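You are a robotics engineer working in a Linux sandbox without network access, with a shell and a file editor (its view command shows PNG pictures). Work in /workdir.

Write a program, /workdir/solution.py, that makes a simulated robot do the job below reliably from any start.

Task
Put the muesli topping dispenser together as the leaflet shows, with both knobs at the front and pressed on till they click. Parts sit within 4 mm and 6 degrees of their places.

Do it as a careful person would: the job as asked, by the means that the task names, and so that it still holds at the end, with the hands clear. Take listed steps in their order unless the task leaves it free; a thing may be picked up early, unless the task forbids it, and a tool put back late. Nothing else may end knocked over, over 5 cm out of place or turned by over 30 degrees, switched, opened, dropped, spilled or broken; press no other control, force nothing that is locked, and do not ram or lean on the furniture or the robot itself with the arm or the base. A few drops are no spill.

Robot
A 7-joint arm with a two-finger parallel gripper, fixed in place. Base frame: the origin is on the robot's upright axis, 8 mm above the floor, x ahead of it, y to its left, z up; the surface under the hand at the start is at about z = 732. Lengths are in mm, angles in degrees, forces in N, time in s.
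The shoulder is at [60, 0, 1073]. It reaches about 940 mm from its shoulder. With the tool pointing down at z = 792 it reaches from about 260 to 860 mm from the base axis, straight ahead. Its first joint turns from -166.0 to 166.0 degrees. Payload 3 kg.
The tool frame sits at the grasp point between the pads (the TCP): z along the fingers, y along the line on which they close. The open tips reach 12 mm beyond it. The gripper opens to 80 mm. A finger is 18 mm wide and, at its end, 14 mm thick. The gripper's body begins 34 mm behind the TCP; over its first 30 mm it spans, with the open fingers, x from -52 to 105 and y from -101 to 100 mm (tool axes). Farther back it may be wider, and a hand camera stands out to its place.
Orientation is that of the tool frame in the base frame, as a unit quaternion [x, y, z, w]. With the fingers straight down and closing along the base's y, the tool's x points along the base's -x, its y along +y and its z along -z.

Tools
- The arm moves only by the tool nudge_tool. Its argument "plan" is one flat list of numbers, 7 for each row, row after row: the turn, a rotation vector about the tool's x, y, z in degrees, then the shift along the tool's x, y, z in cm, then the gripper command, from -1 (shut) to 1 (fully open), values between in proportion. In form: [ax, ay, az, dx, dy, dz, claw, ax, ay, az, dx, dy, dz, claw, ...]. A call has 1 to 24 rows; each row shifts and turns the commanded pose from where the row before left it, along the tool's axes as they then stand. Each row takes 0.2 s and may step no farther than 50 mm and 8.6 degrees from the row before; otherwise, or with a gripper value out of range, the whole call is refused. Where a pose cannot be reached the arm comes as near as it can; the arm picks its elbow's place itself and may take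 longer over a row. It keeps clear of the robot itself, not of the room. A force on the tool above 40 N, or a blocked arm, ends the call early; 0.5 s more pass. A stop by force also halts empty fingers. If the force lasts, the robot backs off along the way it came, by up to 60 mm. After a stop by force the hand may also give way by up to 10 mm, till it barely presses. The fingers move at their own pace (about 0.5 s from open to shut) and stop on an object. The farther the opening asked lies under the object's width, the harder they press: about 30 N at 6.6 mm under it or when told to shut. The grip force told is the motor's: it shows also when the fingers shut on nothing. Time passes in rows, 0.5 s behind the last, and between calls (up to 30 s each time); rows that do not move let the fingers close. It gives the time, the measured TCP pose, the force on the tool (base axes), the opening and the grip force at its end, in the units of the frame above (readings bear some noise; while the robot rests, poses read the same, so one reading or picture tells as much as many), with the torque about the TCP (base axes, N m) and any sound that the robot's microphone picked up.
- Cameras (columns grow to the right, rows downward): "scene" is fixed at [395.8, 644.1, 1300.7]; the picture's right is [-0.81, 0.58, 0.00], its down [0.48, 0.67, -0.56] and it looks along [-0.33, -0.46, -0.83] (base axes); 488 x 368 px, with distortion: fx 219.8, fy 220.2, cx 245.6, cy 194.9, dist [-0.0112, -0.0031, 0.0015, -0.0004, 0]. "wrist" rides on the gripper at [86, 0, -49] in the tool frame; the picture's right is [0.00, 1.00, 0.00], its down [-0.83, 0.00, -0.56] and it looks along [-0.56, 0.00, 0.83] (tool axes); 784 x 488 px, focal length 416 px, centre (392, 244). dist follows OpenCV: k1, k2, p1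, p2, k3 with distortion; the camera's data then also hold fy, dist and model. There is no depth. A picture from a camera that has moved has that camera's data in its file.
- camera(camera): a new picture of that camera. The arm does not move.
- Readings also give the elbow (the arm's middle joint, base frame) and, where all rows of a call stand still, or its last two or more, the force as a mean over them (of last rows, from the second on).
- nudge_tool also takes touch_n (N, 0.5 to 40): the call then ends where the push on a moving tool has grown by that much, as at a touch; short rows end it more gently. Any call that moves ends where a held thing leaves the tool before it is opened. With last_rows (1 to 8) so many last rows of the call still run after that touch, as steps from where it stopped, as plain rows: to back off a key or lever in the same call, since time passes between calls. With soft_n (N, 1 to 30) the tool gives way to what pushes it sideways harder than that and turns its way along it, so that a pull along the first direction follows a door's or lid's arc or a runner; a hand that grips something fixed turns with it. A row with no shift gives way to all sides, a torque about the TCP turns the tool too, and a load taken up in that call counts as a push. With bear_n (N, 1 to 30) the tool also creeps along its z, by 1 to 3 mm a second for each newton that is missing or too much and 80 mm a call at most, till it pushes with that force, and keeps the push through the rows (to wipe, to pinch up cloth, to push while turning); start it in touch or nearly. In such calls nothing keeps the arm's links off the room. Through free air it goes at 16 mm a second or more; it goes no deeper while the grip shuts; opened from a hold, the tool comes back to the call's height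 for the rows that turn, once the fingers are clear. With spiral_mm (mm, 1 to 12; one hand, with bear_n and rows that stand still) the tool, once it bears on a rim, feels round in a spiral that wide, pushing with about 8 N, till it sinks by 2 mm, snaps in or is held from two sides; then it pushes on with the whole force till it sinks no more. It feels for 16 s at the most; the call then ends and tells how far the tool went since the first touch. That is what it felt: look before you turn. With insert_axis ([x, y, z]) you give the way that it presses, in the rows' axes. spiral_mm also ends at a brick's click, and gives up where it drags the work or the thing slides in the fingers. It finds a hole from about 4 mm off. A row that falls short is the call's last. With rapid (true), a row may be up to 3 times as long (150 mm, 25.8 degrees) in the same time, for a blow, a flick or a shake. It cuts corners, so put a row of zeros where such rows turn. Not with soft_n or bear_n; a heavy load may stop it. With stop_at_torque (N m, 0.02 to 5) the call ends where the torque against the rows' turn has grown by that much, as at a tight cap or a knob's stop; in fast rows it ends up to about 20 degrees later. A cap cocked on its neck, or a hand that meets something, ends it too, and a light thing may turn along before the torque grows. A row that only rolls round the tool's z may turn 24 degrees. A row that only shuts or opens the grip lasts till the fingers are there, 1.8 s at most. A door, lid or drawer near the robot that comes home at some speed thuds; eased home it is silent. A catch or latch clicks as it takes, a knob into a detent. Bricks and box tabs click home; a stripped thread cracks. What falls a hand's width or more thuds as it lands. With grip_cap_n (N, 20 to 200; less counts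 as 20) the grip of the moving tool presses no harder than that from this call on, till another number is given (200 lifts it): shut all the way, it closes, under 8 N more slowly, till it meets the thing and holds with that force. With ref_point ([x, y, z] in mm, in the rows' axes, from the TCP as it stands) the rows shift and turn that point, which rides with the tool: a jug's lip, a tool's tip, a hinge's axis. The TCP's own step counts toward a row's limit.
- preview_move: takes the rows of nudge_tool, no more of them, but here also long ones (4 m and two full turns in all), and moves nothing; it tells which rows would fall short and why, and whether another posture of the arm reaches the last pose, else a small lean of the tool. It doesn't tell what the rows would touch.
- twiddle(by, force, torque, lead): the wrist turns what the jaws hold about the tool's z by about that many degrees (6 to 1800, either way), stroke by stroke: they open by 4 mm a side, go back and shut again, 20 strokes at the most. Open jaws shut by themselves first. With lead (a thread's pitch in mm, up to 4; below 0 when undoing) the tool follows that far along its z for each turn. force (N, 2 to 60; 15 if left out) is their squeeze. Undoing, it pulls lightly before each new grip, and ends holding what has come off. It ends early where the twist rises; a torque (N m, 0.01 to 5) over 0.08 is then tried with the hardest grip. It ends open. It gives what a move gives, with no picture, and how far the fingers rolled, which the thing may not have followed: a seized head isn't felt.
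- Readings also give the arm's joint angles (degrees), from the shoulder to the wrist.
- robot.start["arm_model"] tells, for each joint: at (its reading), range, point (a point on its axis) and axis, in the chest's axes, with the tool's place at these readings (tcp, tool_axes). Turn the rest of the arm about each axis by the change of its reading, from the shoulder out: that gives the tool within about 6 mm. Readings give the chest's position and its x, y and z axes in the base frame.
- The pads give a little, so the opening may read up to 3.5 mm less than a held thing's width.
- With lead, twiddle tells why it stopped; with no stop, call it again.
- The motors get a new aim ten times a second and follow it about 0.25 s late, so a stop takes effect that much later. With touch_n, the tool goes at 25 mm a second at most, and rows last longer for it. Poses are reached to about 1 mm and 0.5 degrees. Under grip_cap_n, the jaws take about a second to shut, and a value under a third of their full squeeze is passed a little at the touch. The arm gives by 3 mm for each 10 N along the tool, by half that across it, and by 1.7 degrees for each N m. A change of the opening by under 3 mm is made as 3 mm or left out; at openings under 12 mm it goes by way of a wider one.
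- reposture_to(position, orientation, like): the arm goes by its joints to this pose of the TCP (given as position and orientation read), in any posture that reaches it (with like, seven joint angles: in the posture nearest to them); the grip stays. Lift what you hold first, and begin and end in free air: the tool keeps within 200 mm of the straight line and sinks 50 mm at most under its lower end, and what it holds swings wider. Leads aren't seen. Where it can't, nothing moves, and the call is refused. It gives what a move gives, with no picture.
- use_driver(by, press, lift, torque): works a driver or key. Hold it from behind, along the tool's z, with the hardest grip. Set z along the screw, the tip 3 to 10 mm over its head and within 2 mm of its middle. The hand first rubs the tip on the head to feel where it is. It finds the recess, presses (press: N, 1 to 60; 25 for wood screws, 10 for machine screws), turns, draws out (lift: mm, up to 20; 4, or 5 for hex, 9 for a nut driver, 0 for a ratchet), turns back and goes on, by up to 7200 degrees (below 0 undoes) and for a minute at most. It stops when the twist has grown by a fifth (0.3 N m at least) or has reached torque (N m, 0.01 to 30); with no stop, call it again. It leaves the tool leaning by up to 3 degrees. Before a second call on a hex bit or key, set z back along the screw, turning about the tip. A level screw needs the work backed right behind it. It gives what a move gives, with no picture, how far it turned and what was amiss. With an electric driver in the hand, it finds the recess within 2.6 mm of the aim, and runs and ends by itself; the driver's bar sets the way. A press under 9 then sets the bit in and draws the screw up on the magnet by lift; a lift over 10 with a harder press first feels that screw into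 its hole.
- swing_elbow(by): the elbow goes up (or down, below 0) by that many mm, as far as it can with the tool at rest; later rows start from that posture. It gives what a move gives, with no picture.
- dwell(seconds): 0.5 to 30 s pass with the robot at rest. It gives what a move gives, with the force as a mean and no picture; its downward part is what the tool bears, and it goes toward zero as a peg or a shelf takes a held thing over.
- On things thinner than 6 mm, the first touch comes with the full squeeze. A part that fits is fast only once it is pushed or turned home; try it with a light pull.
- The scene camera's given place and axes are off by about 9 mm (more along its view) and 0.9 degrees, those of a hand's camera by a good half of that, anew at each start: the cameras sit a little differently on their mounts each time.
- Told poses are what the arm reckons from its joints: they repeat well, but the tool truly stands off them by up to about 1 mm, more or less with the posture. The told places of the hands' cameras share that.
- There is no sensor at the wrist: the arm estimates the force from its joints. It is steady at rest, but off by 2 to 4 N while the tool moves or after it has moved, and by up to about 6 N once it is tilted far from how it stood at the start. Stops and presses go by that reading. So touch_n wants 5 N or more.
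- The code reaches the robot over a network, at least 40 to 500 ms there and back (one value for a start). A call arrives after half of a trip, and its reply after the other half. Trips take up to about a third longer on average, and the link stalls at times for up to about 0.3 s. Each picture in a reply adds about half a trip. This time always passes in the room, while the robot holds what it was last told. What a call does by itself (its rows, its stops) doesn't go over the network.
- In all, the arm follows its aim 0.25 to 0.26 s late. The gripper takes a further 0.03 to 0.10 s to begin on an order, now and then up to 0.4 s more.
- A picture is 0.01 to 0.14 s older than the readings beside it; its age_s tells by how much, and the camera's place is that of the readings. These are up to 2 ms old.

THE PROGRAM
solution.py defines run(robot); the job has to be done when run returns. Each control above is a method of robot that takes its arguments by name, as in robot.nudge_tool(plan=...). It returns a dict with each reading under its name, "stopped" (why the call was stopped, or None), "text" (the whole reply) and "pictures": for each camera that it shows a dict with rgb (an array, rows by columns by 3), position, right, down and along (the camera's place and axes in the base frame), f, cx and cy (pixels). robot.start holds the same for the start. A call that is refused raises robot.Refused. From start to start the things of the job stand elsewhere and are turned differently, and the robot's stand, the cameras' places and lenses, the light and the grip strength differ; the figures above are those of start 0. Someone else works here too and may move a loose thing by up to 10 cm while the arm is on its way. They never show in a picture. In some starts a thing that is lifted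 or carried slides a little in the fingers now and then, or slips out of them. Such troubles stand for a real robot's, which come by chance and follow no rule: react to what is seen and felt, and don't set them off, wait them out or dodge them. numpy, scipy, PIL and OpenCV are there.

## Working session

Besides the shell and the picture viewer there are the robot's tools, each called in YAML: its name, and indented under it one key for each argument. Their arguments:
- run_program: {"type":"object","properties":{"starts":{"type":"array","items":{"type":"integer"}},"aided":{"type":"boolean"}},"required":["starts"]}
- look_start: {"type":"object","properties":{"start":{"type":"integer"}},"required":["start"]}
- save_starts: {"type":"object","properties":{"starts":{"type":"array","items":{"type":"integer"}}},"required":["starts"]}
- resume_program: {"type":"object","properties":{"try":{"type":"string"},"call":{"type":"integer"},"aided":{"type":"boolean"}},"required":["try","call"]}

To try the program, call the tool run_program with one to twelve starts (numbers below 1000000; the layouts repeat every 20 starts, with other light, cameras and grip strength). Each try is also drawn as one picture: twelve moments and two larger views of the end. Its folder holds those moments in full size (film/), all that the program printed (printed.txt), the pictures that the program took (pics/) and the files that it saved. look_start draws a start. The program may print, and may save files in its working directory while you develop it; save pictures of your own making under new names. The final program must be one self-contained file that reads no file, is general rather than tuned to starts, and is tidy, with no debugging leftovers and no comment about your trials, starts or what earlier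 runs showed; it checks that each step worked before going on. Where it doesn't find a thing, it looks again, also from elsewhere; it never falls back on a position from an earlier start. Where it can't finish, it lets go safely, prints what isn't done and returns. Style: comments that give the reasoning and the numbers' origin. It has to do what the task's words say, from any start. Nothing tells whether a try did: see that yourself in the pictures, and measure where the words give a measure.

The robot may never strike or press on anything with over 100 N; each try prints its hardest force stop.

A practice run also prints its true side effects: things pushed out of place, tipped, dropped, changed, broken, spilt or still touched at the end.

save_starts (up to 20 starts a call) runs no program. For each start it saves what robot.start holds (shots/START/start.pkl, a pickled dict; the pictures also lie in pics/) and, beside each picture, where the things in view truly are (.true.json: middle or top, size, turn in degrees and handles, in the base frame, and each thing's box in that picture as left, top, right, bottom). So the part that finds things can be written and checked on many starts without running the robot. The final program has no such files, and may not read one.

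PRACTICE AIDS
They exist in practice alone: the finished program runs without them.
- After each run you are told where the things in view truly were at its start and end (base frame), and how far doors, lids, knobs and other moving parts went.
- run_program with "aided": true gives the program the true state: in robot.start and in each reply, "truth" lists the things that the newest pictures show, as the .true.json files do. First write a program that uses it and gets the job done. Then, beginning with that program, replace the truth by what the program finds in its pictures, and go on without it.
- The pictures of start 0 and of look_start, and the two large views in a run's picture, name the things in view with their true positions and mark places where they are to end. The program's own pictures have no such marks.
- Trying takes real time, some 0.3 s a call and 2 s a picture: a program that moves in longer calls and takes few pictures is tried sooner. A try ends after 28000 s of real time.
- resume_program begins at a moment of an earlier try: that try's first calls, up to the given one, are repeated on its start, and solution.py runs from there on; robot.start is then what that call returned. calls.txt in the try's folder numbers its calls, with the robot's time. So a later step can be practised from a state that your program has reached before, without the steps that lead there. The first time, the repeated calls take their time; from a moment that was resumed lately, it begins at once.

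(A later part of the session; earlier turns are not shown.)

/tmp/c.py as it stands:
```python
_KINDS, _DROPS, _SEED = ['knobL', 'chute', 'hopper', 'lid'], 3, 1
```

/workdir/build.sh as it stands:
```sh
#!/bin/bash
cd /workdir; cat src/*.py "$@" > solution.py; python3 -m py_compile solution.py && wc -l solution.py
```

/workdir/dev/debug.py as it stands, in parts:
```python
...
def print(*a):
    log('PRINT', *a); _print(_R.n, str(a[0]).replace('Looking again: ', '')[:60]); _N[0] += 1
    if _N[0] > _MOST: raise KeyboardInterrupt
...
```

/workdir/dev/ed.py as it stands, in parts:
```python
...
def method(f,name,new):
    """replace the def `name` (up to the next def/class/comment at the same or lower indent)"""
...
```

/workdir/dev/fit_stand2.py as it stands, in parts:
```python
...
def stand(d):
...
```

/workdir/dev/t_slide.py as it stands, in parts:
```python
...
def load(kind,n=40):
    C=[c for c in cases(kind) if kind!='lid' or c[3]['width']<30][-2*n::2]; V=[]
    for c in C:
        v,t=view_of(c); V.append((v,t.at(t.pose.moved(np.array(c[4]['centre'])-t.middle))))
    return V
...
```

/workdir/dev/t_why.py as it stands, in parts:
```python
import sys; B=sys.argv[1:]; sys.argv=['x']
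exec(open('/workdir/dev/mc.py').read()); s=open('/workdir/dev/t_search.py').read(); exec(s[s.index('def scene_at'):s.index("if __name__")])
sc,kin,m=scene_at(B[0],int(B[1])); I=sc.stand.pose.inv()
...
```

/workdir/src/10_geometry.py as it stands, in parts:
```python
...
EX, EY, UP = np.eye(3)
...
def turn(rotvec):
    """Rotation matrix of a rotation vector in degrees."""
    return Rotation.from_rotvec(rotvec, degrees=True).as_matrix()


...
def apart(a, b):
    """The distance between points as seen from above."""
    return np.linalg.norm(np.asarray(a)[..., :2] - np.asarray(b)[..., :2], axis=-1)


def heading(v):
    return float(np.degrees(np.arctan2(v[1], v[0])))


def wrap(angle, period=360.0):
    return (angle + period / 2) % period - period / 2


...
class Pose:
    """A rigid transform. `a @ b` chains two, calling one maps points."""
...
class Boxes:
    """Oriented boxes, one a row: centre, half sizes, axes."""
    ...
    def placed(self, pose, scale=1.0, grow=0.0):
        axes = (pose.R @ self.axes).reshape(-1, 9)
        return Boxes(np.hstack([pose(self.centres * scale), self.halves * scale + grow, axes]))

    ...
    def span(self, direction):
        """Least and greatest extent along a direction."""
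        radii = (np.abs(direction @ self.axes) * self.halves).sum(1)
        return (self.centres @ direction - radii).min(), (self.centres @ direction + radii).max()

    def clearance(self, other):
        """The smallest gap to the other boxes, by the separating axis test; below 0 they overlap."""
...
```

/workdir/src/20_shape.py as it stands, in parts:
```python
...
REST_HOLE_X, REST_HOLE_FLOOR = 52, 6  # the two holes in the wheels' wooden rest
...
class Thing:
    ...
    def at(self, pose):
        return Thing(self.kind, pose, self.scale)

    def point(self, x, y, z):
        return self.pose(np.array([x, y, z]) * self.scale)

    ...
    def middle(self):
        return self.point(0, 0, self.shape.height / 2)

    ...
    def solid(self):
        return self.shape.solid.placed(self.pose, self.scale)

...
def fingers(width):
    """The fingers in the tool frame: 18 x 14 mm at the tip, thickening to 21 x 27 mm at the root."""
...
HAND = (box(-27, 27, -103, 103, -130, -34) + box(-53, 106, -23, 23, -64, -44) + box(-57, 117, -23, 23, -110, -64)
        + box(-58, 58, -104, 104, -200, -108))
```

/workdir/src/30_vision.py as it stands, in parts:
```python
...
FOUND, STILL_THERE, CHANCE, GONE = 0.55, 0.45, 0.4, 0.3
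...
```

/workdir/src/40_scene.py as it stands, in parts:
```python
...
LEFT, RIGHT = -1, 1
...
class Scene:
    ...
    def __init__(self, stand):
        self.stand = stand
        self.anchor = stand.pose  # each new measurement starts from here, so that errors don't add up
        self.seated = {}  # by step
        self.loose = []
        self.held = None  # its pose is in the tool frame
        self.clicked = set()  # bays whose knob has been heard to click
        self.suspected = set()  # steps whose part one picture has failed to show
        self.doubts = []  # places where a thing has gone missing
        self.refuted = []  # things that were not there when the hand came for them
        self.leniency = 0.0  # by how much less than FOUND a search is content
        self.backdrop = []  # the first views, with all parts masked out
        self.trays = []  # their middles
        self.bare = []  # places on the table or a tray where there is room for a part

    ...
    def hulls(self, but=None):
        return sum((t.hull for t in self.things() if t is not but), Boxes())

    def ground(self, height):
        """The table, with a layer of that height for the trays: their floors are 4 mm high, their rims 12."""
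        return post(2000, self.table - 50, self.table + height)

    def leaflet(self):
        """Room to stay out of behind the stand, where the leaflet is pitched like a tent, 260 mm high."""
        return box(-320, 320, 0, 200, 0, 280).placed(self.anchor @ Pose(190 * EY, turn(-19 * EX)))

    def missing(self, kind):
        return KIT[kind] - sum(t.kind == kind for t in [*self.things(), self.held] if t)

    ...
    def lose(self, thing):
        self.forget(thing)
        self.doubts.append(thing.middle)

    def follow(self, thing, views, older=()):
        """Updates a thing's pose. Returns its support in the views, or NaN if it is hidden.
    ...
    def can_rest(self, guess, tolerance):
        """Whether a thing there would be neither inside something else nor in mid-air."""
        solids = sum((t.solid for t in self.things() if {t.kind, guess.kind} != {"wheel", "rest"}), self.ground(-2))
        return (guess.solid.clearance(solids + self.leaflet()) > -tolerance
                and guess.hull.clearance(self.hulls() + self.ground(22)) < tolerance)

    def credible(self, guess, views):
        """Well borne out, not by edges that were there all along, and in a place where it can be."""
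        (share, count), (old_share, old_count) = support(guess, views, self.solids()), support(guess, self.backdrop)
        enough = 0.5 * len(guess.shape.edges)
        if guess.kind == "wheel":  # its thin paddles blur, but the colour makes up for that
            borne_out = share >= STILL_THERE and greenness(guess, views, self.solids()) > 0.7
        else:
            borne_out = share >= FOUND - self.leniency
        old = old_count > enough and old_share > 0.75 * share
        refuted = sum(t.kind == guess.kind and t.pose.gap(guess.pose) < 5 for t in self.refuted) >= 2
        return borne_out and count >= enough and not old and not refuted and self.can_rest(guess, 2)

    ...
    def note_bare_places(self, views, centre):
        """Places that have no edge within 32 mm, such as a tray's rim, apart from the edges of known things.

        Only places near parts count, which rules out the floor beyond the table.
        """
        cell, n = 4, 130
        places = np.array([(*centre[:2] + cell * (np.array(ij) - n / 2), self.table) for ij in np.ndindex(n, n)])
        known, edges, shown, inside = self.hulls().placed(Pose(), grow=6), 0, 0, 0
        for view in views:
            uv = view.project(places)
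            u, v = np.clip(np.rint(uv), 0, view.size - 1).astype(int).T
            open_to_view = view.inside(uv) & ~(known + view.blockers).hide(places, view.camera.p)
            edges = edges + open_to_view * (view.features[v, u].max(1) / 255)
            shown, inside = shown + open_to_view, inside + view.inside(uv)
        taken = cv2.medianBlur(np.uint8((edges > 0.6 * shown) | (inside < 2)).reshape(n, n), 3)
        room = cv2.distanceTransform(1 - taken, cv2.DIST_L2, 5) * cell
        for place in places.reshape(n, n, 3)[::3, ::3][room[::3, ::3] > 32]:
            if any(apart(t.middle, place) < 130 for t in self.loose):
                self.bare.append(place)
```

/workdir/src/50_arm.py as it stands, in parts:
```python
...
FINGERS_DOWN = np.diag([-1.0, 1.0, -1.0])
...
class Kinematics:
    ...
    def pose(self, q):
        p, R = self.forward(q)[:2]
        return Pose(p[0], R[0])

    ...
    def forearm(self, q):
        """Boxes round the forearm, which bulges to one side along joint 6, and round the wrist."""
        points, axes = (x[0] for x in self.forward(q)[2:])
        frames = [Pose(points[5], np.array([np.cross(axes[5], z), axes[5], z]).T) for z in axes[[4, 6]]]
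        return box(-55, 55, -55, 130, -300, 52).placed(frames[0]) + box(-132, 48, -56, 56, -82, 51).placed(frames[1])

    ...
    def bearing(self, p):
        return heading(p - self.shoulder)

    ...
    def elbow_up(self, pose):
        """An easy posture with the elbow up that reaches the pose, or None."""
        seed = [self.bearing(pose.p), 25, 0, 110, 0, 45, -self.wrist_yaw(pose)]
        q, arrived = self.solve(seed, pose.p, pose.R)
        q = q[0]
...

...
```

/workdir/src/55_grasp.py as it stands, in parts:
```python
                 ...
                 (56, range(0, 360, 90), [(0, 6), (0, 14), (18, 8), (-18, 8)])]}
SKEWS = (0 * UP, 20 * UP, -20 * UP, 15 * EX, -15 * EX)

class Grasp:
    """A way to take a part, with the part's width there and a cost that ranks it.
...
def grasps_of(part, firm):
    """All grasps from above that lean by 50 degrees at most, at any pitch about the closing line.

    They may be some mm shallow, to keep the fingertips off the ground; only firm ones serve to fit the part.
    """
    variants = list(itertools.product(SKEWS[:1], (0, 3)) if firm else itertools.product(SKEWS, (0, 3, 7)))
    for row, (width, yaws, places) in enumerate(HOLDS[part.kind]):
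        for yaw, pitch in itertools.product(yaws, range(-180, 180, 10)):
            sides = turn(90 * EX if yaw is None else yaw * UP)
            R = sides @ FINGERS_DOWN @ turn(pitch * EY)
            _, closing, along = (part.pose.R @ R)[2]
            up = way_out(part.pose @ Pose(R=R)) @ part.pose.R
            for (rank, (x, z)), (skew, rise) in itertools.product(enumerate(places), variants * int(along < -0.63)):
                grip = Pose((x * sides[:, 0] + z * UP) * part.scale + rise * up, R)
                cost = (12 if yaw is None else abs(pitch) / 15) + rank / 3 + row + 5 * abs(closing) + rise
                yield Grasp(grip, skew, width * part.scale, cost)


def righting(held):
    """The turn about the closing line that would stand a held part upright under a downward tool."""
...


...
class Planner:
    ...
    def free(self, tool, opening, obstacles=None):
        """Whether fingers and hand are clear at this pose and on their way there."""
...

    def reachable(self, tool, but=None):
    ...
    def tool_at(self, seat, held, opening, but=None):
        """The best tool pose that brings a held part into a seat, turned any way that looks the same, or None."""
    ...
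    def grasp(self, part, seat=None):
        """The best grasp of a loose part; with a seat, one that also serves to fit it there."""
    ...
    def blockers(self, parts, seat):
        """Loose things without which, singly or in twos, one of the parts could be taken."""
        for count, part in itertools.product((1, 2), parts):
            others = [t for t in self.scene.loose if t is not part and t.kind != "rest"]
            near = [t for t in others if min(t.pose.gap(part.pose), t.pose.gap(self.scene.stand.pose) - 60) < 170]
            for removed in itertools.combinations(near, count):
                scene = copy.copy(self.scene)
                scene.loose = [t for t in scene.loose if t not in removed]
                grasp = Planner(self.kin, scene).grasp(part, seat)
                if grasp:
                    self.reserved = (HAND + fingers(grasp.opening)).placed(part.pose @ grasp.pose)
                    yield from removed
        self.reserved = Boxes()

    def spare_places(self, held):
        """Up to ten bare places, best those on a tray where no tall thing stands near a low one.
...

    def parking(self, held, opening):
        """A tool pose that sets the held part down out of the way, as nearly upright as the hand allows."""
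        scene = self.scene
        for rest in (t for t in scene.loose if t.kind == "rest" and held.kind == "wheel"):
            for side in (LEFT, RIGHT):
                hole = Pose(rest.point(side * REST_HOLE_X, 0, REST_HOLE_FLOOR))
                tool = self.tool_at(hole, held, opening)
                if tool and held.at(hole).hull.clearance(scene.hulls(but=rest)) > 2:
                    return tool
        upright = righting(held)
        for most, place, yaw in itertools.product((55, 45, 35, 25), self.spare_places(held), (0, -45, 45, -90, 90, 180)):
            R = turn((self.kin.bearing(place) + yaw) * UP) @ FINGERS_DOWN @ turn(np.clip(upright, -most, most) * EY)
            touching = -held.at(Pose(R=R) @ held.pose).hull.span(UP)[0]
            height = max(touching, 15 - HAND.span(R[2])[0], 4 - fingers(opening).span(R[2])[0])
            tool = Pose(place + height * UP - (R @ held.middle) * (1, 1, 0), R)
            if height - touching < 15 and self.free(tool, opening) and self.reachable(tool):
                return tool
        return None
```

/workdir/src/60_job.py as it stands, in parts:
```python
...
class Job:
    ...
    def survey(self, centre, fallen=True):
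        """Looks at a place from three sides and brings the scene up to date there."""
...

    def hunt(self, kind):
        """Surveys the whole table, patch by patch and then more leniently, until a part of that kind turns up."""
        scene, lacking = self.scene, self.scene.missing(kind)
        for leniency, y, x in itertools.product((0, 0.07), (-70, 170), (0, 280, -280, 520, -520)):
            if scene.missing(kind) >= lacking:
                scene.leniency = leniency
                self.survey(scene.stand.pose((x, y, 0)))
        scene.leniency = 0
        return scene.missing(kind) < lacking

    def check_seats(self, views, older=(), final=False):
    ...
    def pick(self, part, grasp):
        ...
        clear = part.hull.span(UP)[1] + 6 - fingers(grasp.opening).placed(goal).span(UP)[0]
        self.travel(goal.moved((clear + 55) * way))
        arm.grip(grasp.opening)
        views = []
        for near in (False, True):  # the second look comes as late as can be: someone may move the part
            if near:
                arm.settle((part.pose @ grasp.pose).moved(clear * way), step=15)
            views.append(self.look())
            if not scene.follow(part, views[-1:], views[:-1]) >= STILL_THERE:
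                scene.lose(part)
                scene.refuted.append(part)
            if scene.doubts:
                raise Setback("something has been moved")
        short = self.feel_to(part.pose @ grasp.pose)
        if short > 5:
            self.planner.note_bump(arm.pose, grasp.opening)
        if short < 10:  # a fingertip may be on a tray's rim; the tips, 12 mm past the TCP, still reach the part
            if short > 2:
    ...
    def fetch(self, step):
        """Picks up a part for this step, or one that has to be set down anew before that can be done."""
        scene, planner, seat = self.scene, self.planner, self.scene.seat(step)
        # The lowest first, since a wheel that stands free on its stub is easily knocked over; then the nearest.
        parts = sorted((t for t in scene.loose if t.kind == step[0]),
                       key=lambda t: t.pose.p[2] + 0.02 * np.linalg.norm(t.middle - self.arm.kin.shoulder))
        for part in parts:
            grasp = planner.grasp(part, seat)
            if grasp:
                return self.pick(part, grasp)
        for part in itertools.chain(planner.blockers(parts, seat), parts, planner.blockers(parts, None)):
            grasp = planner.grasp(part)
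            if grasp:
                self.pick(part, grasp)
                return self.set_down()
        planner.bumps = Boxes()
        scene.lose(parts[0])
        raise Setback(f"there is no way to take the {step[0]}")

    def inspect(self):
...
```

View /workdir/start0/pics/000_wrist.png

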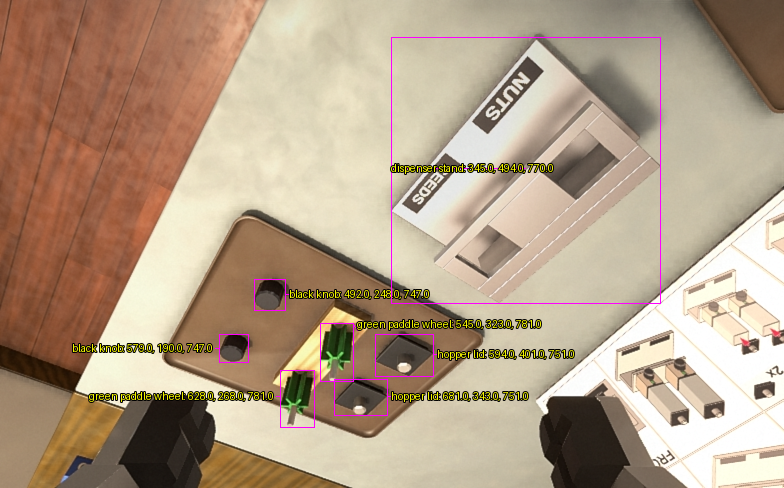

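```bash
cd /workdir && cat dev/t_park.py dev/t_search.py dev/t_bare.py dev/mc.py; cat dev/layouts.json; ls runs/040_start8 runs/040_start8/pics | head -40; df -h . | tail -1
```

```text
exec(open('/workdir/dev/lay.py').read())
import os
def scene_of(r):
    f=f'/tmp/sc_{r}.pkl'
    if not os.path.exists(f):
        m=json.load(open(f'runs/{r}/meta.json')); i=[k for k,x in enumerate(m) if 'things' in x][0]; L=list(logged(r,[x['n'] for x in m[i:i+6]]).values())
        st=L[0][1][0]; sc=Scene(st)
        for k,side in enumerate((1,-1)):
            g=st.pose((300*side,0,0)); V=[v for v,_,_ in L[3*k:3*k+3]]; sc.search(V,g+30*UP,False); sc.note_bare_places(V,g); sc.trays.append(np.mean([g,*[t.middle for t in sc.loose if np.linalg.norm(t.middle-g)<200]],0))
        pickle.dump(([(t.kind,t.pose.p,t.pose.R,t.scale) for t in sc.things()],sc.bare,sc.trays),open(f,'wb'))
    th,bare,trays=pickle.load(open(f,'rb')); th=[Thing(k,Pose(p,R),s) for k,p,R,s in th]
    sc=Scene(th[0]); sc.loose=th[1:]; sc.bare=bare; sc.trays=trays
    return sc,Kinematics(pickle.load(open(f'shots/{int(r[9:])%20}/start.pkl','rb')))
if __name__=='__main__' and sys.argv[0].endswith('t_park.py'):
  for r in sys.argv[1:]:
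    sc,kin=scene_of(r); st=sc.stand; P=Planner(kin,sc); t0=time.time(); I=st.pose.inv()
    print(r,[(t.kind,I(t.middle)[:2].round().tolist(),round(wrap(heading((I@t.pose).R[:,0]),t.shape.period))) for t in sc.loose],'trays',I(sc.trays)[:,:2].round().tolist(),'shoulder',I(kin.shoulder).round())
    print('%d bare %d'%(len(sc.loose),len(sc.bare)),end='')
    for step in STEPS:
        for it in range(5):
            parts=sorted((t for t in sc.loose if t.kind==step[0]),key=lambda t:t.pose.p[2]+.02*np.linalg.norm(t.middle-kin.shoulder)); seat=sc.seat(step)
            for part in parts:
                g=P.grasp(part,seat)
                if g: break
            if not g:
                part,g=next((p,P.grasp(p)) for p in P.blockers(parts,seat) if P.grasp(p)); sc.forget(part); was=I(part.middle)[:2]
                T=P.parking(part.at(g.pose.inv()),g.opening); part=part.at(T@g.pose.inv()); part.pose.p[2]+=4; sc.loose.append(part); print(' park(%s %.0f %.0f -> %.0f %.0f)'%(part.kind,*was,*I(part.middle)[:2]),end=''); continue
            print(' %s%.1f'%(step[0][0],g.cost),end=''); sc.forget(part); sc.seated[step]=part.at(seat); break
        else: break
    print(' %.0fs'%(time.time()-t0),'gate',kin.margin(P.gate()[1]).round())
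"""t_search.py RUN n1 n2 n3 : redo a search on logged views"""
import sys; A=sys.argv[1:]; sys.argv=['x']
exec(open('/workdir/dev/lay.py').read())
def scene_at(run,n):
    m=[x for x in json.load(open(f'/workdir/runs/{run}/meta.json')) if x['n']==n][0]
    th=[Thing(k,Pose(p,R),s) for k,p,R,s in m['things']]; sc=Scene(th[0]); sc.clicked={-1,1}
    if m['held']: h=th.pop(); sc.held=h.at(Pose(m['p'],m['R']).inv()@h.pose)
    for t in th[1:]: sc.add(t)
    sc.clicked={b for k,b in sc.seated if k=='knob'}
    return sc,Kinematics(pickle.load(open(f'/workdir/shots/{int(run[9:])%20}/start.pkl','rb'))),m
def loc(sc,t): return '%s%s t%.0f y%.0f'%(t.kind,sc.stand.pose.inv()(t.middle).round(),angle_between(t.pose.R[:,2],UP),heading(t.pose.R[:,0]))
if __name__=='__main__' and len(A)>1:
    ns=[int(a) for a in A[1:]]; L=logged(A[0],ns); V=[L[n][0] for n in ns]; sc,kin,m=scene_at(A[0],ns[-1])
    v=V[-1].camera; c=v.p+v.R[:,2]*(sc.table+30-v.p[2])/v.R[2,2]; plan=Plan(V,c,280)
    for k in KIT:
        if sc.missing(k):
            t0=time.time(); G=sc.guesses(k,plan,sc.table+np.array([2,11,20]),True)+sc.guesses(k,plan,np.arange(sc.table+26,sc.hulls().span(UP)[1]+6,6),True); print('%.0f s'%(time.time()-t0))
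            for g in sorted(G,key=lambda g:-evidence(g,V,sc.solids()))[:4]: print(loc(sc,g),'%.2f/%d'%support(g,V,sc.solids()),sc.credible(g,V),'%.1f'%g.solid.clearance(sc.solids()))
            b=max(G,key=lambda g:evidence(g,V,sc.solids())); draw([(v,[b],sc.solids()) for v in V],'/tmp/a.png',3,(520,340))
exec(open('/workdir/dev/g2.py').read())
rows=[]
for tag,x in (('ctray',-300),('wtray',300)):
    row=[]
    for n in (21,23,30,33,4):
        V,st,_=loadrun(n); P=Plan([v for v in V if v.tag==tag],st.pose((x,0,0)),280); c=P.plane(st.pose.p[2])[:HEADINGS].max(0)
        k=cv2.blur((c>90).astype(np.float32),(35,35)); im=np.dstack([c]*3); im[k<.08,2]=200; im[k<.03,0]=200; row.append(im)
    rows.append(np.hstack(row))
Image.fromarray(np.vstack(rows)).save('/tmp/a.png')
"""Offline: drop parts in my own box models and see whether the planner can recover."""
import sys; A=sys.argv[1:]; sys.argv=['x']
exec(open('/workdir/dev/t_park.py').read()); exec(compile(open('/workdir/src/60_job.py').read(),'/workdir/src/60_job.py','exec'))
import mujoco
from collections import Counter
np.set_printoptions(precision=0)
def geoms(B,extra=''):
    return ''.join('<geom type="box" pos="%f %f %f" size="%f %f %f" quat="%f %f %f %f" %s/>'%(*c/1e3,*h/1e3,*np.roll(Rotation.from_matrix(a).as_quat(),1),extra) for c,h,a in zip(B.centres,B.halves,B.axes))
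def cyl(r,z0,z1,s): return '<geom type="cylinder" size="%f" fromto="0 0 %f 0 0 %f"/>'%(r*s/1e3,z0*s/1e3,z1*s/1e3)
def body(t):
    s=t.scale; G=lambda B:geoms(B.placed(Pose(),s))
    if t.kind=='wheel': return cyl(4,0,80,s)+G(sum((box(-17.2,17.2,-1.35,1.35,10,54,y) for y in (0,60,120)),Boxes()))
    if t.kind=='knob': return G(sum((box(-15,15,-4.02,4.02,0,22,y) for y in range(0,180,30)),Boxes()))
    if t.kind=='lid': return cyl(9.1,11,29,s)+G(post(28,8,11)+post(23,0,8))
    if t.kind=='hopper': return G(sum((box(25,28,-27,27,9,114,y)+box(20,23,-23,23,0,9,y) for y in range(0,360,90)),Boxes()))
    if t.kind=='rest': return G(box(-85,85,-26,26,0,6)+box(-85,85,5,26,0,16)+box(-85,85,-26,-5,0,16)+box(-47,47,-26,26,0,16)+box(57,85,-26,26,0,16)+box(-85,-57,-26,26,0,16))
    return G(t.shape.solid)
def pq(P): return 'pos="%f %f %f" quat="%f %f %f %f"'%(*P.p/1e3,*np.roll(Rotation.from_matrix(P.R).as_quat(),1))
def drop(sc,part,v=(0,0,0),w=(0,0,0)):
    I=sc.stand.pose.inv(); B=box(-900,900,-215,500,-30,0)+box(-200,200,0,5,0,270).placed(Pose(195*EY,turn(-19*EX)))
    for c in sc.trays:
        T=box(-135,135,-165,165,0,4)+box(-135,-130,-165,165,0,12)+box(130,135,-165,165,0,12)+box(-135,135,-165,-160,0,12)+box(-135,135,160,165,0,12)
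        B+=T.placed(Pose(I(c)*(1,1,0)))
    x='<mujoco><option timestep="0.001"/><default><geom solref="0.005 1" friction="0.6 0.005 0.0001"/></default><worldbody>'+geoms(B)+''.join('<body %s>%s</body>'%(pq(I@t.pose),body(t)) for t in sc.things())
    m=mujoco.MjModel.from_xml_string(x+'<body %s><freejoint/>%s</body></worldbody></mujoco>'%(pq(I@part.pose),body(part))); d=mujoco.MjData(m); d.qvel[:]=[*I.R@np.array(v)/1e3,*w]
    mujoco.mj_step(m,d,2500)
    return part.at(sc.stand.pose@Pose(d.qpos[:3]*1e3,Rotation.from_quat(np.roll(d.qpos[3:],-1)).as_matrix()))
class FakeArm: pass
Scene.lose=lambda s,t: None
class Fake(Job):
    def __init__(s,sc,kin):
        s.scene=sc; s.planner=Planner(kin,sc); s.arm=FakeArm(); s.arm.kin=kin; s.story=[]; s.chances=2; s.stand_lost=False; s.downs=0; s.detours=0; s.rng=np.random.default_rng(1)
    def loc(s,t): return '%s%s t%.0f'%(t.kind,s.scene.stand.pose.inv()(t.middle),angle_between(t.pose.R[:,2],UP))
    def pick(s,part,g):
        s.tool=part.pose@g.pose; s.scene.forget(part); s.scene.held=part.at(Pose(s.rng.normal(0,.4,3),turn(s.rng.normal(0,.4,3)))@g.grip.inv()); s.grasp=g
    def set_down(s):
        T=s.planner.parking(s.scene.held,s.grasp.opening)
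        if T is None: raise Setback('no room')
        p=drop(s.scene,s.scene.held.at((T@s.scene.held.pose).moved(4.5*UP))); s.scene.held=None; s.scene.add(p); s.story.append('park '+s.loc(p)); s.downs+=1
        if s.downs>10: raise Setback('endless')
    def install(s,step):
        s.scene.seated[step]=s.scene.held.at(s.scene.seat(step)); s.scene.held=None
    def inspect(s): pass
    def hunt(s,k): return False
RS=['018_start4','021_start10','021_start8','021_start33','027_start1','027_start0','027_start3','027_start5','022_start2','022_start34']
def trial(i,kinds=None):
    rng=np.random.default_rng(i); sc,kin=scene_of(RS[i%len(RS)]); J=Fake(sc,kin); steps=[s for s in STEPS if not kinds or s[0] in kinds]; step=steps[rng.integers(len(steps))]
    while not(J.open_steps()[0]==step and sc.held and sc.held.kind==step[0]): J.advance()
    T0=J.tool; T1=J.aim_at(step); level=is_level(T1); u=.9 if kinds==['knob'] else rng.random(); top=max(T0.p[2]+80,T1.p[2]+ENTRY[step[0]]+43 if not level else 0)
    if u<.5: where='lift'; T=T0.moved(rng.uniform(20,top-T0.p[2])*UP); v=60*UP
    else:
        end=J.planner.perch() if level else Pose((*T1.p[:2],top),T1.R); a=Pose((*T0.p[:2],top),T0.R); f=rng.random(); where='carry'
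        if level and u>.7: where='level'; a=J.planner.gate()[0]; end=T1.moved((ENTRY[step[0]]+14)*(UP if step[0]=='wheel' else -T1.R[:,2]))
        T=Pose(a.p+f*(end.p-a.p),a.R@turn(f*rotvec_of(a.R.T@end.R))); v=125*unit(end.p-a.p)
    part=drop(sc,sc.held.at(T@sc.held.pose),v,rng.normal(0,2.5,3)); sc.held=None; J.story=[]; J.downs=0; first=J.loc(part)
    if part.middle[2]<sc.table-5: return step[0],where,'floor',first,J
    sc.add(part)
    try:
        while J.advance(): pass
        return step[0],where,'ok' if not J.open_steps() else 'stuck',first,J
    except Setback as e: return step[0],where,str(e)[:15],first,J
def why(J):
    sc,P=J.scene,J.planner; step=J.open_steps()[0]
    for part in [t for t in sc.loose if t.kind==step[0]]:
        C=Counter()
        for g in grasps_of(part,False):
            T=part.pose@g.pose; F=fingers(g.opening).placed(T); H=HAND.placed(T)
            C['fground' if F.clearance(sc.ground(min(2,part.solid.span(UP)[0]-sc.table)))<1.5 else 'hground' if H.clearance(sc.ground(11))<3 else 'hself' if H.clearance(part.hull)<3 else 'finger' if F.clearance(sc.hulls(part))<1.5 else 'hand' if H.clearance(sc.hulls())<3 else 'leaflet' if H.clearance(sc.leaflet())<3 else 'way' if not P.free(T,g.opening,P.obstacles(part)) else 'ik' if P.kin.elbow_up(T) is None else 'forearm' if not P.reachable(T) else 'ok']+=1
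        print(J.loc(part),dict(C))
if A and A[0]=='why':
    ims=[]
    for i in A[1:]:
        r=trial(int(i.split(':')[0]),i.split(':')[1:]); print(i,end=' '); why(r[4]); sc=r[4].scene; im=np.full((230,480,3),255,np.uint8); cv2.putText(im,i,(3,14),0,.5,(0,0,0))
        for t in sc.things():
            B=t.hull.placed(sc.stand.pose.inv())
            for c,h,a in zip(B.centres,B.halves,B.axes):
                P=(c+(np.array(list(itertools.product((-1,1),repeat=3)))*h)@a.T)[:,:2]*(.55,-.55)+(240,115)
                cv2.polylines(im,[cv2.convexHull(P.astype(np.int32))],True,(255,0,0) if t in sc.loose and t.kind==r[0] else (0,0,0))
        ims.append(im)
    ims+=[0*im]*(-len(ims)%3); Image.fromarray(np.vstack([np.hstack(ims[k:k+3]) for k in range(0,len(ims),3)])).save('/tmp/a.png')
if A and A[0].isdigit():
    C=Counter(); D=Counter()
    for i in range(int(A[0]),int(A[1])):
        t0=time.time(); k,where,res,first,J=trial(i,A[2:]); C[k,res]+=1; D[J.downs]+=1
        if res!='ok' or J.downs>3: print(i,RS[i%len(RS)][9:],where,first,'=>',res,J.downs,'; '.join(J.story[:3]).replace('  ',' '),'%.0fs'%(time.time()-t0),flush=True)
    print(sorted(C.items()),sorted(D.items()))
{"0": "028_start0", "14": "037_start14", "4": "029_start4", "1": "027_start1", "2": "039_start2", "10": "029_start10", "3": "039_start3", "13": "039_start13", "5": "027_start5", "8": "032_start8", "11": "037_start11", "15": "038_start15", "6": "032_start6", "7": "039_start7", "12": "037_start12", "16": "037_start16", "9": "037_start9", "17": "038_start17", "18": "038_start18", "19": "038_start19"}runs/040_start8:
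calls.txt
film
film.png
log.txt
meta.json
pics
printed.txt
solution.py

runs/040_start8/pics:
000_scene.json
000_scene.png
000_wrist.json
000_wrist.png
004_wrist.json
004_wrist.png
007_wrist.json
007_wrist.png
012_wrist.json
012_wrist.png
017_wrist.json
017_wrist.png
022_wrist.json
022_wrist.png
027_wrist.json
027_wrist.png
032_wrist.json
032_wrist.png
036_wrist.json
036_wrist.png
041_wrist.json
041_wrist.png
046_wrist.json
046_wrist.png
051_wrist.json
051_wrist.png
057_wrist.json
057_wrist.png
061_wrist.json
/dev/vda        252G  4.3G   77G   6% /
```

```bash
cd /workdir && cp -r src dev/old/src_040 && cat > /tmp/e.py <<'EOF'
import sys; sys.path.insert(0,'/workdir/dev'); from ed import *
sub('60','''            if not scene.follow(part, views[-1:], views[:-1]) >= STILL_THERE:
''','''            if part in scene.loose and scene.follow(part, views[-1:], views[:-1]) < STILL_THERE:
''','''        planner.bumps = Boxes()
        scene.lose(parts[0])
''','''        planner.bumps = Boxes()
        scene.lose(parts[0])
        self.detours += 3
''')
method('60','hunt','''
    def hunt(self, kind):
        """Surveys the whole table, patch by patch, until a part of that kind turns up."""
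        scene, lacking = self.scene, self.scene.missing(kind)
        for y, x in itertools.product((-70, 170), (0, 280, -280, 520, -520)):
            self.survey(scene.stand.pose((x, y, 0)))
            if scene.missing(kind) < lacking:
                return True
        return False
''')
sub('40','''        self.leniency = 0.0  # by how much less than FOUND a search is content
''','','share >= FOUND - self.leniency','share >= FOUND',
'''        """Whether a thing there would be neither inside something else nor in mid-air."""''',
'''        """Whether a thing there would be in the work area, and neither inside something else nor in mid-air."""''',
'''        return (guess.solid.clearance(solids + self.leaflet()) > -tolerance
                and guess.hull.clearance(self.hulls() + self.ground(22)) < tolerance)''',
'''        return (apart(guess.middle, self.stand.middle) < 650
                and guess.solid.clearance(solids + self.leaflet()) > -tolerance
                and guess.hull.clearance(self.hulls() + self.ground(14)) < tolerance)''',
'''            if any(apart(t.middle, place) < 130 for t in self.loose):
                self.bare.append(place)
''','''            if any(apart(t.middle, place) < 130 for t in self.loose):
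                self.bare.append(place)
        self.bare += [np.array([*t.middle[:2], self.table]) for t in self.loose]  # once these are taken
''')
sub('55','''SKEWS = (''','''# How far from upright a part may be let go and still come to stand, and its tilt when it lies.
TIPPING = {"chute": 10, "wheel": 0, "knob": 35, "hopper": 13, "lid": 60}
LYING = {"chute": 90, "wheel": 90, "knob": 90, "hopper": 90, "lid": 142}
SKEWS = (''',
'''                yield Grasp(grip, skew, width * part.scale, cost)''',
'''                cannot_right = abs(pitch) > LYING[part.kind] - 38
                yield Grasp(grip, skew, width * part.scale, cost + 3 * cannot_right)''',
'''                    self.reserved = (HAND + fingers(grasp.opening)).placed(part.pose @ grasp.pose)
''','''                    tool = part.pose @ grasp.pose
                    arm = (HAND + fingers(grasp.opening)).placed(tool) + self.kin.forearm(self.kin.elbow_up(tool))
                    self.reserved = sum((t.hull for t in removed), arm)
''')
method('55','parking','''
    def parking(self, held, opening):
        """A tool pose that sets the held part down out of the way, or None.

        A wheel goes into the rest. Other parts are stood upright where the hand can lean that far,
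        else they are laid down, turned so that the next grasp can right them.
        """
        scene = self.scene
        for rest in (t for t in scene.loose if t.kind == "rest" and held.kind == "wheel"):
            for side in (LEFT, RIGHT):
                hole = Pose(rest.point(side * REST_HOLE_X, 0, REST_HOLE_FLOOR))
                tool, hull = self.tool_at(hole, held, opening), held.at(hole).hull
                if tool and hull.clearance(scene.hulls(but=rest)) > 2 and hull.clearance(self.reserved) > 20:
                    return tool
        upright, tipping, lying = righting(held), TIPPING[held.kind], LYING[held.kind]

        def fall(lean):
            """Whether the part would come to lie, and how far it would turn when it is let go."""
            tilt = abs(wrap(upright - lean))
            return (False, tilt) if tilt < tipping else (True, abs(tilt - lying))

        leans = {np.clip(wrap(upright + tilt), -most, most) for tilt in (0, lying, -lying) for most in (55, 45, 35, 20)}
        for choosy, lean, place, yaw in itertools.product((True, False), sorted(leans, key=fall),
                                                          self.spare_places(held), (0, -45, 45, -90, 90, -135, 135)):
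            R = turn((self.kin.bearing(place) + yaw) * UP) @ FINGERS_DOWN @ turn(lean * EY)
            touching = -held.at(Pose(R=R) @ held.pose).hull.span(UP)[0]
            height = max(touching, 15 - HAND.span(R[2])[0], 4 - fingers(opening).span(R[2])[0])
            tool = Pose(place + height * UP - (R @ held.middle) * (1, 1, 0), R)
            if height - touching < 15 and self.free(tool, opening) and self.reachable(tool):
                if not (choosy and fall(lean)[0]) or self.can_right(held.at(tool @ held.pose)):
                    return tool
        return None

    def can_right(self, part):
        """Whether the hand can come to a lying part's top while it leans that way by 45 degrees, camera up."""
        R = turn(heading(part.pose.R[:, 2]) * UP) @ FINGERS_DOWN @ turn(45 * EY)
        tool = Pose((*part.point(0, 0, part.shape.height - 10)[:2], self.scene.table + 30), R)
        return part.kind == "wheel" or self.free(tool, 70) and self.reachable(tool)  # a wheel is fitted lying
''')
EOF
python3 /tmp/e.py && ./build.sh dev/debug.py && rm -f /tmp/sc_*.pkl && cat dev/lay.py | head -30
```

```text
1967 solution.py
exec(open('/workdir/dev/g2.py').read())
for f in ('40_scene','50_arm','55_grasp'): exec(compile(open(f'/workdir/src/{f}.py').read(),f'/workdir/src/{f}.py','exec'))
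import pickle
def truths(n):
    T=[]
    for f in sorted(glob.glob(f'/workdir/shots/{n}/pics/*.true.json')):
        for t in json.load(open(f))['things']:
            if 'centre' in t and not any(t['centre']==u['centre'] for u in T): T.append(t)
    return T
def layout(n):
    T=truths(n); s=[t for t in T if 'dispenser stand' in t['name']][0]['size'][0]/200
    th=[Thing(KIND[t['name']],Pose((*t['centre'][:2],t['foot_top_z'][0])).rolled(t['yaw']),s) for t in T if t['name'] in KIND]
    st=[t for t in th if t.kind=='stand'][0]; kin=Kinematics(pickle.load(open(f'/workdir/shots/{n}/start.pkl','rb')))
    if st.pose.R[:,1]@(st.pose.p-kin.shoulder)<0: st.pose=st.pose.rolled(180)
    sc=Scene(st); sc.loose=[t for t in th if t.kind!='stand']
    return sc,kin,T
def run_scene(r,i=-1):
    m=json.load(open(f'/workdir/runs/{r}/meta.json')); m=[x for x in m if 'things' in x][i]
    th=[Thing(k,Pose(p,R),s) for k,p,R,s in m['things']]; sc=Scene(th[0]); sc.loose=th[1:]
    return sc,Kinematics(pickle.load(open(f'/workdir/shots/{int(r[9:])%20}/start.pkl','rb')))
```

```bash
cd /workdir && cat > /tmp/e.py <<'EOF'
import sys; sys.path.insert(0,'/workdir/dev'); from ed import *
sub('55','''                    yield from removed
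        self.reserved = Boxes()
''','''                    yield from removed
''')
sub('60','''        # The lowest first, since''','''        planner.reserved = Boxes()
        # The lowest first, since''')
sub('/workdir/dev/mc.py',"RS=['018_start4','021_start10','021_start8','021_start33','027_start1','027_start0','027_start3','027_start5','022_start2','022_start34']","RS=[v for k,v in sorted(json.load(open('/workdir/dev/layouts.json')).items(),key=lambda x:int(x[0]))]")
EOF
python3 /tmp/e.py; export OMP_NUM_THREADS=1; (timeout 560 python3 dev/mc.py 0 10 hopper chute > /tmp/m1.txt 2>&1 &  timeout 560 python3 dev/mc.py 10 20 hopper chute > /tmp/m2.txt 2>&1; wait); cat /tmp/m1.txt /tmp/m2.txt
```

```text
Traceback (most recent call last):
  File "/workdir/dev/mc.py", line 84, in <module>
    t0=time.time(); k,where,res,first,J=trial(i,A[2:]); C[k,res]+=1; D[J.downs]+=1
                                        ~~~~~^^^^^^^^^
  File "/workdir/dev/mc.py", line 47, in trial
    rng=np.random.default_rng(i); sc,kin=scene_of(RS[i%len(RS)]); J=Fake(sc,kin); steps=[s for s in STEPS if not kinds or s[0] in kinds]; step=steps[rng.integers(len(steps))]
                                         ~~~~~~~~^^^^^^^^^^^^^^^
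  File "<string>", line 6, in scene_of
IndexError: list index out of range
[(('chute', 'ok'), 2), (('hopper', 'ok'), 8)] [(0, 6), (1, 3), (2, 1)]
```

```bash
cd /workdir && ls -d runs/*start10 runs/*start30; sed -i 's/029_start10/040_start10/' dev/layouts.json; export OMP_NUM_THREADS=1; (timeout 570 python3 dev/mc.py 10 15 hopper chute > /tmp/m1.txt 2>&1 &  timeout 570 python3 dev/mc.py 15 20 hopper chute > /tmp/m2.txt 2>&1; wait); cat /tmp/m1.txt /tmp/m2.txt
```

```text
runs/015_start30
runs/021_start10
runs/029_start10
runs/040_start10
[(('chute', 'ok'), 2), (('hopper', 'ok'), 3)] [(0, 3), (1, 2)]
[(('hopper', 'ok'), 5)] [(0, 3), (1, 1), (2, 1)]
```

```bash
cd /workdir && export OMP_NUM_THREADS=1; time (timeout 570 python3 dev/mc.py 20 80 hopper chute lid wheel > /tmp/m1.txt 2>&1 &  timeout 570 python3 dev/mc.py 80 140 hopper chute lid wheel > /tmp/m2.txt 2>&1; wait); cat /tmp/m1.txt /tmp/m2.txt
```

```text
Traceback (most recent call last):
  File "/workdir/dev/mc.py", line 84, in <module>
    t0=time.time(); k,where,res,first,J=trial(i,A[2:]); C[k,res]+=1; D[J.downs]+=1
                                        ~~~~~^^^^^^^^^
  File "/workdir/dev/mc.py", line 47, in trial
    rng=np.random.default_rng(i); sc,kin=scene_of(RS[i%len(RS)]); J=Fake(sc,kin); steps=[s for s in STEPS if not kinds or s[0] in kinds]; step=steps[rng.integers(len(steps))]
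                                         ~~~~~~~~^^^^^^^^^^^^^^^
  File "<string>", line 6, in scene_of
IndexError: list index out of range
Traceback (most recent call last):
  File "/workdir/dev/mc.py", line 84, in <module>
    t0=time.time(); k,where,res,first,J=trial(i,A[2:]); C[k,res]+=1; D[J.downs]+=1
                                        ~~~~~^^^^^^^^^
  File "/workdir/dev/mc.py", line 47, in trial
    rng=np.random.default_rng(i); sc,kin=scene_of(RS[i%len(RS)]); J=Fake(sc,kin); steps=[s for s in STEPS if not kinds or s[0] in kinds]; step=steps[rng.integers(len(steps))]
                                         ~~~~~~~~^^^^^^^^^^^^^^^
  File "<string>", line 6, in scene_of
IndexError: list index out of range
real	0m0.408s
user	0m0.696s
sys	0m0.108s
```

```bash
cd /workdir && python3 - <<'EOF'
import json,glob,os
L=json.load(open('dev/layouts.json'))
for k in range(20):
    ok=[]
    for d in sorted(glob.glob('runs/*_start*')):
        if int(d.split('start')[1])%20==k and os.path.exists(d+'/meta.json'):
            try: m=json.load(open(d+'/meta.json'))
            except: continue
            if isinstance(m,list) and sum('things' in x for x in m)>=6: ok.append(d[5:])
    if L[str(k)] not in ok: print(k,L[str(k)],ok); L[str(k)]=ok[-1]
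json.dump(L,open('dev/layouts.json','w'))
EOF
export OMP_NUM_THREADS=1; time (timeout 570 python3 dev/mc.py 20 80 hopper chute lid wheel > /tmp/m1.txt 2>&1 &  timeout 570 python3 dev/mc.py 80 140 hopper chute lid wheel > /tmp/m2.txt 2>&1; wait); cat /tmp/m1.txt /tmp/m2.txt
```

```text
0 028_start0 ['018_start0', '023_start0', '027_start0']
48 8 carry chute[-143.   27.   38.] t90 => there is no way 0  6s
71 11 carry lid[159. -29.  16.] t136 => there is no way 0  4s
[(('chute', 'ok'), 17), (('chute', 'there is no way'), 1), (('hopper', 'ok'), 14), (('lid', 'ok'), 17), (('lid', 'there is no way'), 1), (('wheel', 'ok'), 10)] [(0, 47), (1, 11), (2, 2)]
88 8 carry hopper[ 37. 167.  40.] t90 => there is no way 0  21s
89 9 carry lid[ -3.  41. 102.] t35 => there is no way 0  23s
134 14 carry lid[ 37. 139.  17.] t136 => there is no way 0  4s
[(('chute', 'ok'), 10), (('hopper', 'ok'), 19), (('hopper', 'there is no way'), 1), (('lid', 'ok'), 10), (('lid', 'there is no way'), 2), (('wheel', 'ok'), 18)] [(0, 41), (1, 15), (2, 4)]
real	6m54.877s
user	12m23.313s
sys	0m2.909s
```

```bash
cd /workdir && echo "_KINDS, _DROPS, _SEED = ['wheel','chute','hopper','lid'], 3, 1" > /tmp/c.py && ./build.sh dev/debug.py dev/chaos.py /tmp/c.py
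```

```text
1996 solution.py
```

run_program:
  starts: [8,10,13,5]
  aided: true

```text
start 8: the program ran to its end; ended at 2065 s after 886 calls; force stops 0; side effects: md lid0 was dropped, not set down; md chute1 was dropped, not set down; md hopper1 was dropped, not set down; picture: runs/041_start8/film.png
truly, at the start (base frame, mm): cream chute middle [296.0, 667.0, 788.0], turned -72.0 degrees; green paddle wheel middle [653.0, 259.0, 798.0], turned -50.0 degrees; clear hopper middle [335.0, 748.0, 809.0], turned -142.0 degrees; hopper lid middle [721.0, 317.0, 766.0], turned -50.0 degrees; cream chute middle [360.0, 600.0, 788.0], turned -57.0 degrees; green paddle wheel middle [722.0, 177.0, 798.0], turned -50.0 degrees; clear hopper middle [409.0, 672.0, 809.0], turned -110.0 degrees; hopper lid middle [790.0, 235.0, 766.0], turned -50.0 degrees; black knob middle [585.0, 201.0, 762.0], turned 130.0 degrees; black knob middle [654.0, 119.0, 762.0], turned 130.0 degrees; dispenser stand middle [541.0, 450.0, 787.0], turned -55.0 degrees; wheel rest middle [687.0, 218.0, 759.0], turned -50.0 degrees
truly, at the end (base frame, mm): cream chute middle [515.0, 498.0, 842.0], turned -55.0 degrees; clear hopper middle [577.0, 411.0, 929.0], turned -145.0 degrees; hopper lid middle [760.0, 536.0, 762.0], turned 1.0 degrees; cream chute middle [577.0, 410.0, 842.0], turned -55.0 degrees; green paddle wheel middle [571.0, 407.0, 850.0], turned 125.0 degrees; clear hopper middle [515.0, 497.0, 929.0], turned -55.0 degrees; hopper lid middle [515.0, 497.0, 995.0], turned -55.0 degrees; black knob middle [477.0, 471.0, 850.0], turned -54.0 degrees; black knob middle [540.0, 385.0, 850.0], turned -55.0 degrees; wheel rest middle [687.0, 218.0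, 759.0], turned -50.0 degrees; wheel tray middle [687.0, 218.0, 752.0], turned -50.0 degrees; dispenser stand middle [541.0, 451.0, 787.0], turned -55.0 degrees
55 forced drop.
56 the chute has slipped out.
262 something has been moved.
351 forced drop.
352 the hopper has slipped out.
472 forced drop.
473 the lid has slipped out.
671 something is not where it was.
704 something is not where it was.
737 something is not where it was.
886 Not fitted: the right lid.

start 10: the program ran to its end; ended at 598 s after 291 calls; force stops 0; side effects: md hopper0 on the floor; md wheel1 is still touched; picture: runs/041_start10/film.png
truly, at the start (base frame, mm): cream chute middle [290.0, 544.0, 776.0], turned 27.0 degrees; green paddle wheel middle [757.0, 151.0, 786.0], turned -52.0 degrees; clear hopper middle [381.0, 603.0, 796.0], turned -44.0 degrees; hopper lid middle [831.0, 211.0, 756.0], turned -52.0 degrees; cream chute middle [414.0, 521.0, 776.0], turned -30.0 degrees; green paddle wheel middle [744.0, 72.0, 780.0], turned -100.0 degrees; clear hopper middle [450.0, 582.0, 796.0], turned -38.0 degrees; hopper lid middle [894.0, 131.0, 756.0], turned -52.0 degrees; black knob middle [683.0, 93.0, 752.0], turned 128.0 degrees; black knob middle [746.0, 14.0, 752.0], turned 128.0 degrees
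truly, at the end (base frame, mm): cream chute middle [614.0, 333.0, 826.0], turned 133.0 degrees; green paddle wheel middle [757.0, 151.0, 786.0], turned -52.0 degrees; clear hopper middle [-326.0, 258.0, 24.0], turned 133.0 degrees; hopper lid middle [831.0, 211.0, 756.0], turned -52.0 degrees; cream chute middle [546.0, 407.0, 826.0], turned -47.0 degrees; green paddle wheel middle [557.0, 339.0, 1048.0], turned 133.0 degrees; clear hopper middle [452.0, 583.0, 796.0], turned -34.0 degrees; hopper lid middle [894.0, 131.0, 756.0], turned -52.0 degrees; dispenser stand middle [577.0, 368.0, 775.0], turned -47.0 degrees; chute tray middle [369.0, 570.0, 744.0], turned -38.0 degrees; topping dispenser leaflet middle [756.0, 626.0, 864.0], turned -49.0 degrees; wheel rest middle [788.0, 112.0, 750.0], turned -52.0 degrees; wheel tray middle [788.0, 112.0, 744.0], turned -52.0 degrees
50 something has been moved.
79 forced drop.
80 the chute has slipped out.
151 forced drop.
152 the hopper has slipped out.
210 forced drop.
211 the wheel has slipped out.
244 out of reach.
246 out of reach.
248 out of reach.
250 out of reach.
252 out of reach.
259 something is not where it was.
261 out of reach.
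291 out of reach.
CUT

start 13: the program ran to its end; ended at 1734 s after 866 calls; force stops 0; side effects: none; picture: runs/041_start13/film.png
truly, at the start (base frame, mm): cream chute middle [481.0, 351.0, 771.0], turned 14.0 degrees; green paddle wheel middle [473.0, -217.0, 781.0], turned -94.0 degrees; clear hopper middle [555.0, 308.0, 791.0], turned -16.0 degrees; hopper lid middle [570.0, -224.0, 751.0], turned -94.0 degrees; cream chute middle [481.0, 244.0, 771.0], turned 32.0 degrees; green paddle wheel middle [466.0, -315.0, 781.0], turned -94.0 degrees; clear hopper middle [571.0, 235.0, 791.0], turned -102.0 degrees; hopper lid middle [563.0, -322.0, 751.0], turned -94.0 degrees; black knob middle [376.0, -210.0, 748.0], turned 86.0 degrees; black knob middle [369.0, -307.0, 748.0], turned 86.0 degrees
truly, at the end (base frame, mm): cream chute middle [522.0, -41.0, 821.0], turned -95.0 degrees; clear hopper middle [529.0, 58.0, 900.0], turned -95.0 degrees; hopper lid middle [529.0, 57.0, 961.0], turned -5.0 degrees; cream chute middle [530.0, 57.0, 821.0], turned 85.0 degrees; green paddle wheel middle [516.0, -40.0, 828.0], turned 84.0 degrees; clear hopper middle [523.0, -41.0, 900.0], turned 175.0 degrees; hopper lid middle [482.0, 244.0, 752.0], turned -150.0 degrees; black knob middle [486.0, 61.0, 828.0], turned -95.0 degrees; black knob middle [481.0, -36.0, 828.0], turned -96.0 degrees; wheel rest middle [469.0, -266.0, 745.0], turned -94.0 degrees; wheel tray middle [469.0, -266.0, 739.0], turned -94.0 degrees; dispenser stand middle [521.0, 8.0, 770.0], turned -95.0 degrees
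59 forced drop.
60 the chute has slipped out.
116 forced drop.
117 the hopper has slipped out.
445 forced drop.
446 the lid has slipped out.
497 stopped in row 8: the held thing left the tool; the commande
498 the lid has slipped out.
866 Not fitted: the right lid.

start 5: the program ran to its end; ended at 1883 s after 875 calls; force stops 0; side effects: none; picture: runs/041_start5/film.png
truly, at the start (base frame, mm): cream chute middle [172.0, 493.0, 774.0], turned 91.0 degrees; green paddle wheel middle [637.0, 179.0, 785.0], turned -39.0 degrees; clear hopper middle [238.0, 645.0, 795.0], turned -59.0 degrees; hopper lid middle [696.0, 260.0, 754.0], turned -39.0 degrees; cream chute middle [242.0, 454.0, 774.0], turned -41.0 degrees; green paddle wheel middle [716.0, 116.0, 785.0], turned -39.0 degrees; clear hopper middle [325.0, 549.0, 795.0], turned -41.0 degrees; hopper lid middle [781.0, 191.0, 754.0], turned -39.0 degrees; black knob middle [571.0, 104.0, 750.0], turned 141.0 degrees; black knob middle [656.0, 36.0, 750.0], turned 141.0 degrees; dispenser stand middle [470.0, 359.0, 774.0], turned -41.0 degrees; wheel rest middle [676.0, 148.0, 747.0], turned -39.0 degrees; wheel tray middle [676.0, 148.0, 741.0], turned -39.0 degrees
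truly, at the end (base frame, mm): cream chute middle [514.0, 330.0, 825.0], turned -40.0 degrees; green paddle wheel middle [510.0, 325.0, 833.0], turned -40.0 degrees; clear hopper middle [436.0, 398.0, 907.0], turned -41.0 degrees; hopper lid middle [697.0, 414.0, 762.0], turned -143.0 degrees; cream chute middle [436.0, 397.0, 825.0], turned -41.0 degrees; green paddle wheel middle [431.0, 390.0, 833.0], turned 139.0 degrees; clear hopper middle [514.0, 331.0, 907.0], turned -41.0 degrees; hopper lid middle [437.0, 398.0, 969.0], turned -41.0 degrees; black knob middle [487.0, 298.0, 833.0], turned -41.0 degrees; black knob middle [407.0, 362.0, 833.0], turned -41.0 degrees; dispenser stand middle [471.0, 359.0, 774.0], turned -40.0 degrees; chute tray middle [238.0, 541.0, 741.0], turned -41.0 degrees
57 forced drop.
58 the chute has slipped out.
136 forced drop.
137 the wheel has slipped out.
424 forced drop.
425 the lid has slipped out.
446 something has been moved.
640 something is not where it was.
673 something is not where it was.
706 something is not where it was.
741 something is not where it was.
774 something is not where it was.
809 something is not where it was.
842 something is not where it was.
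875 something is not where it was.
CUT
```

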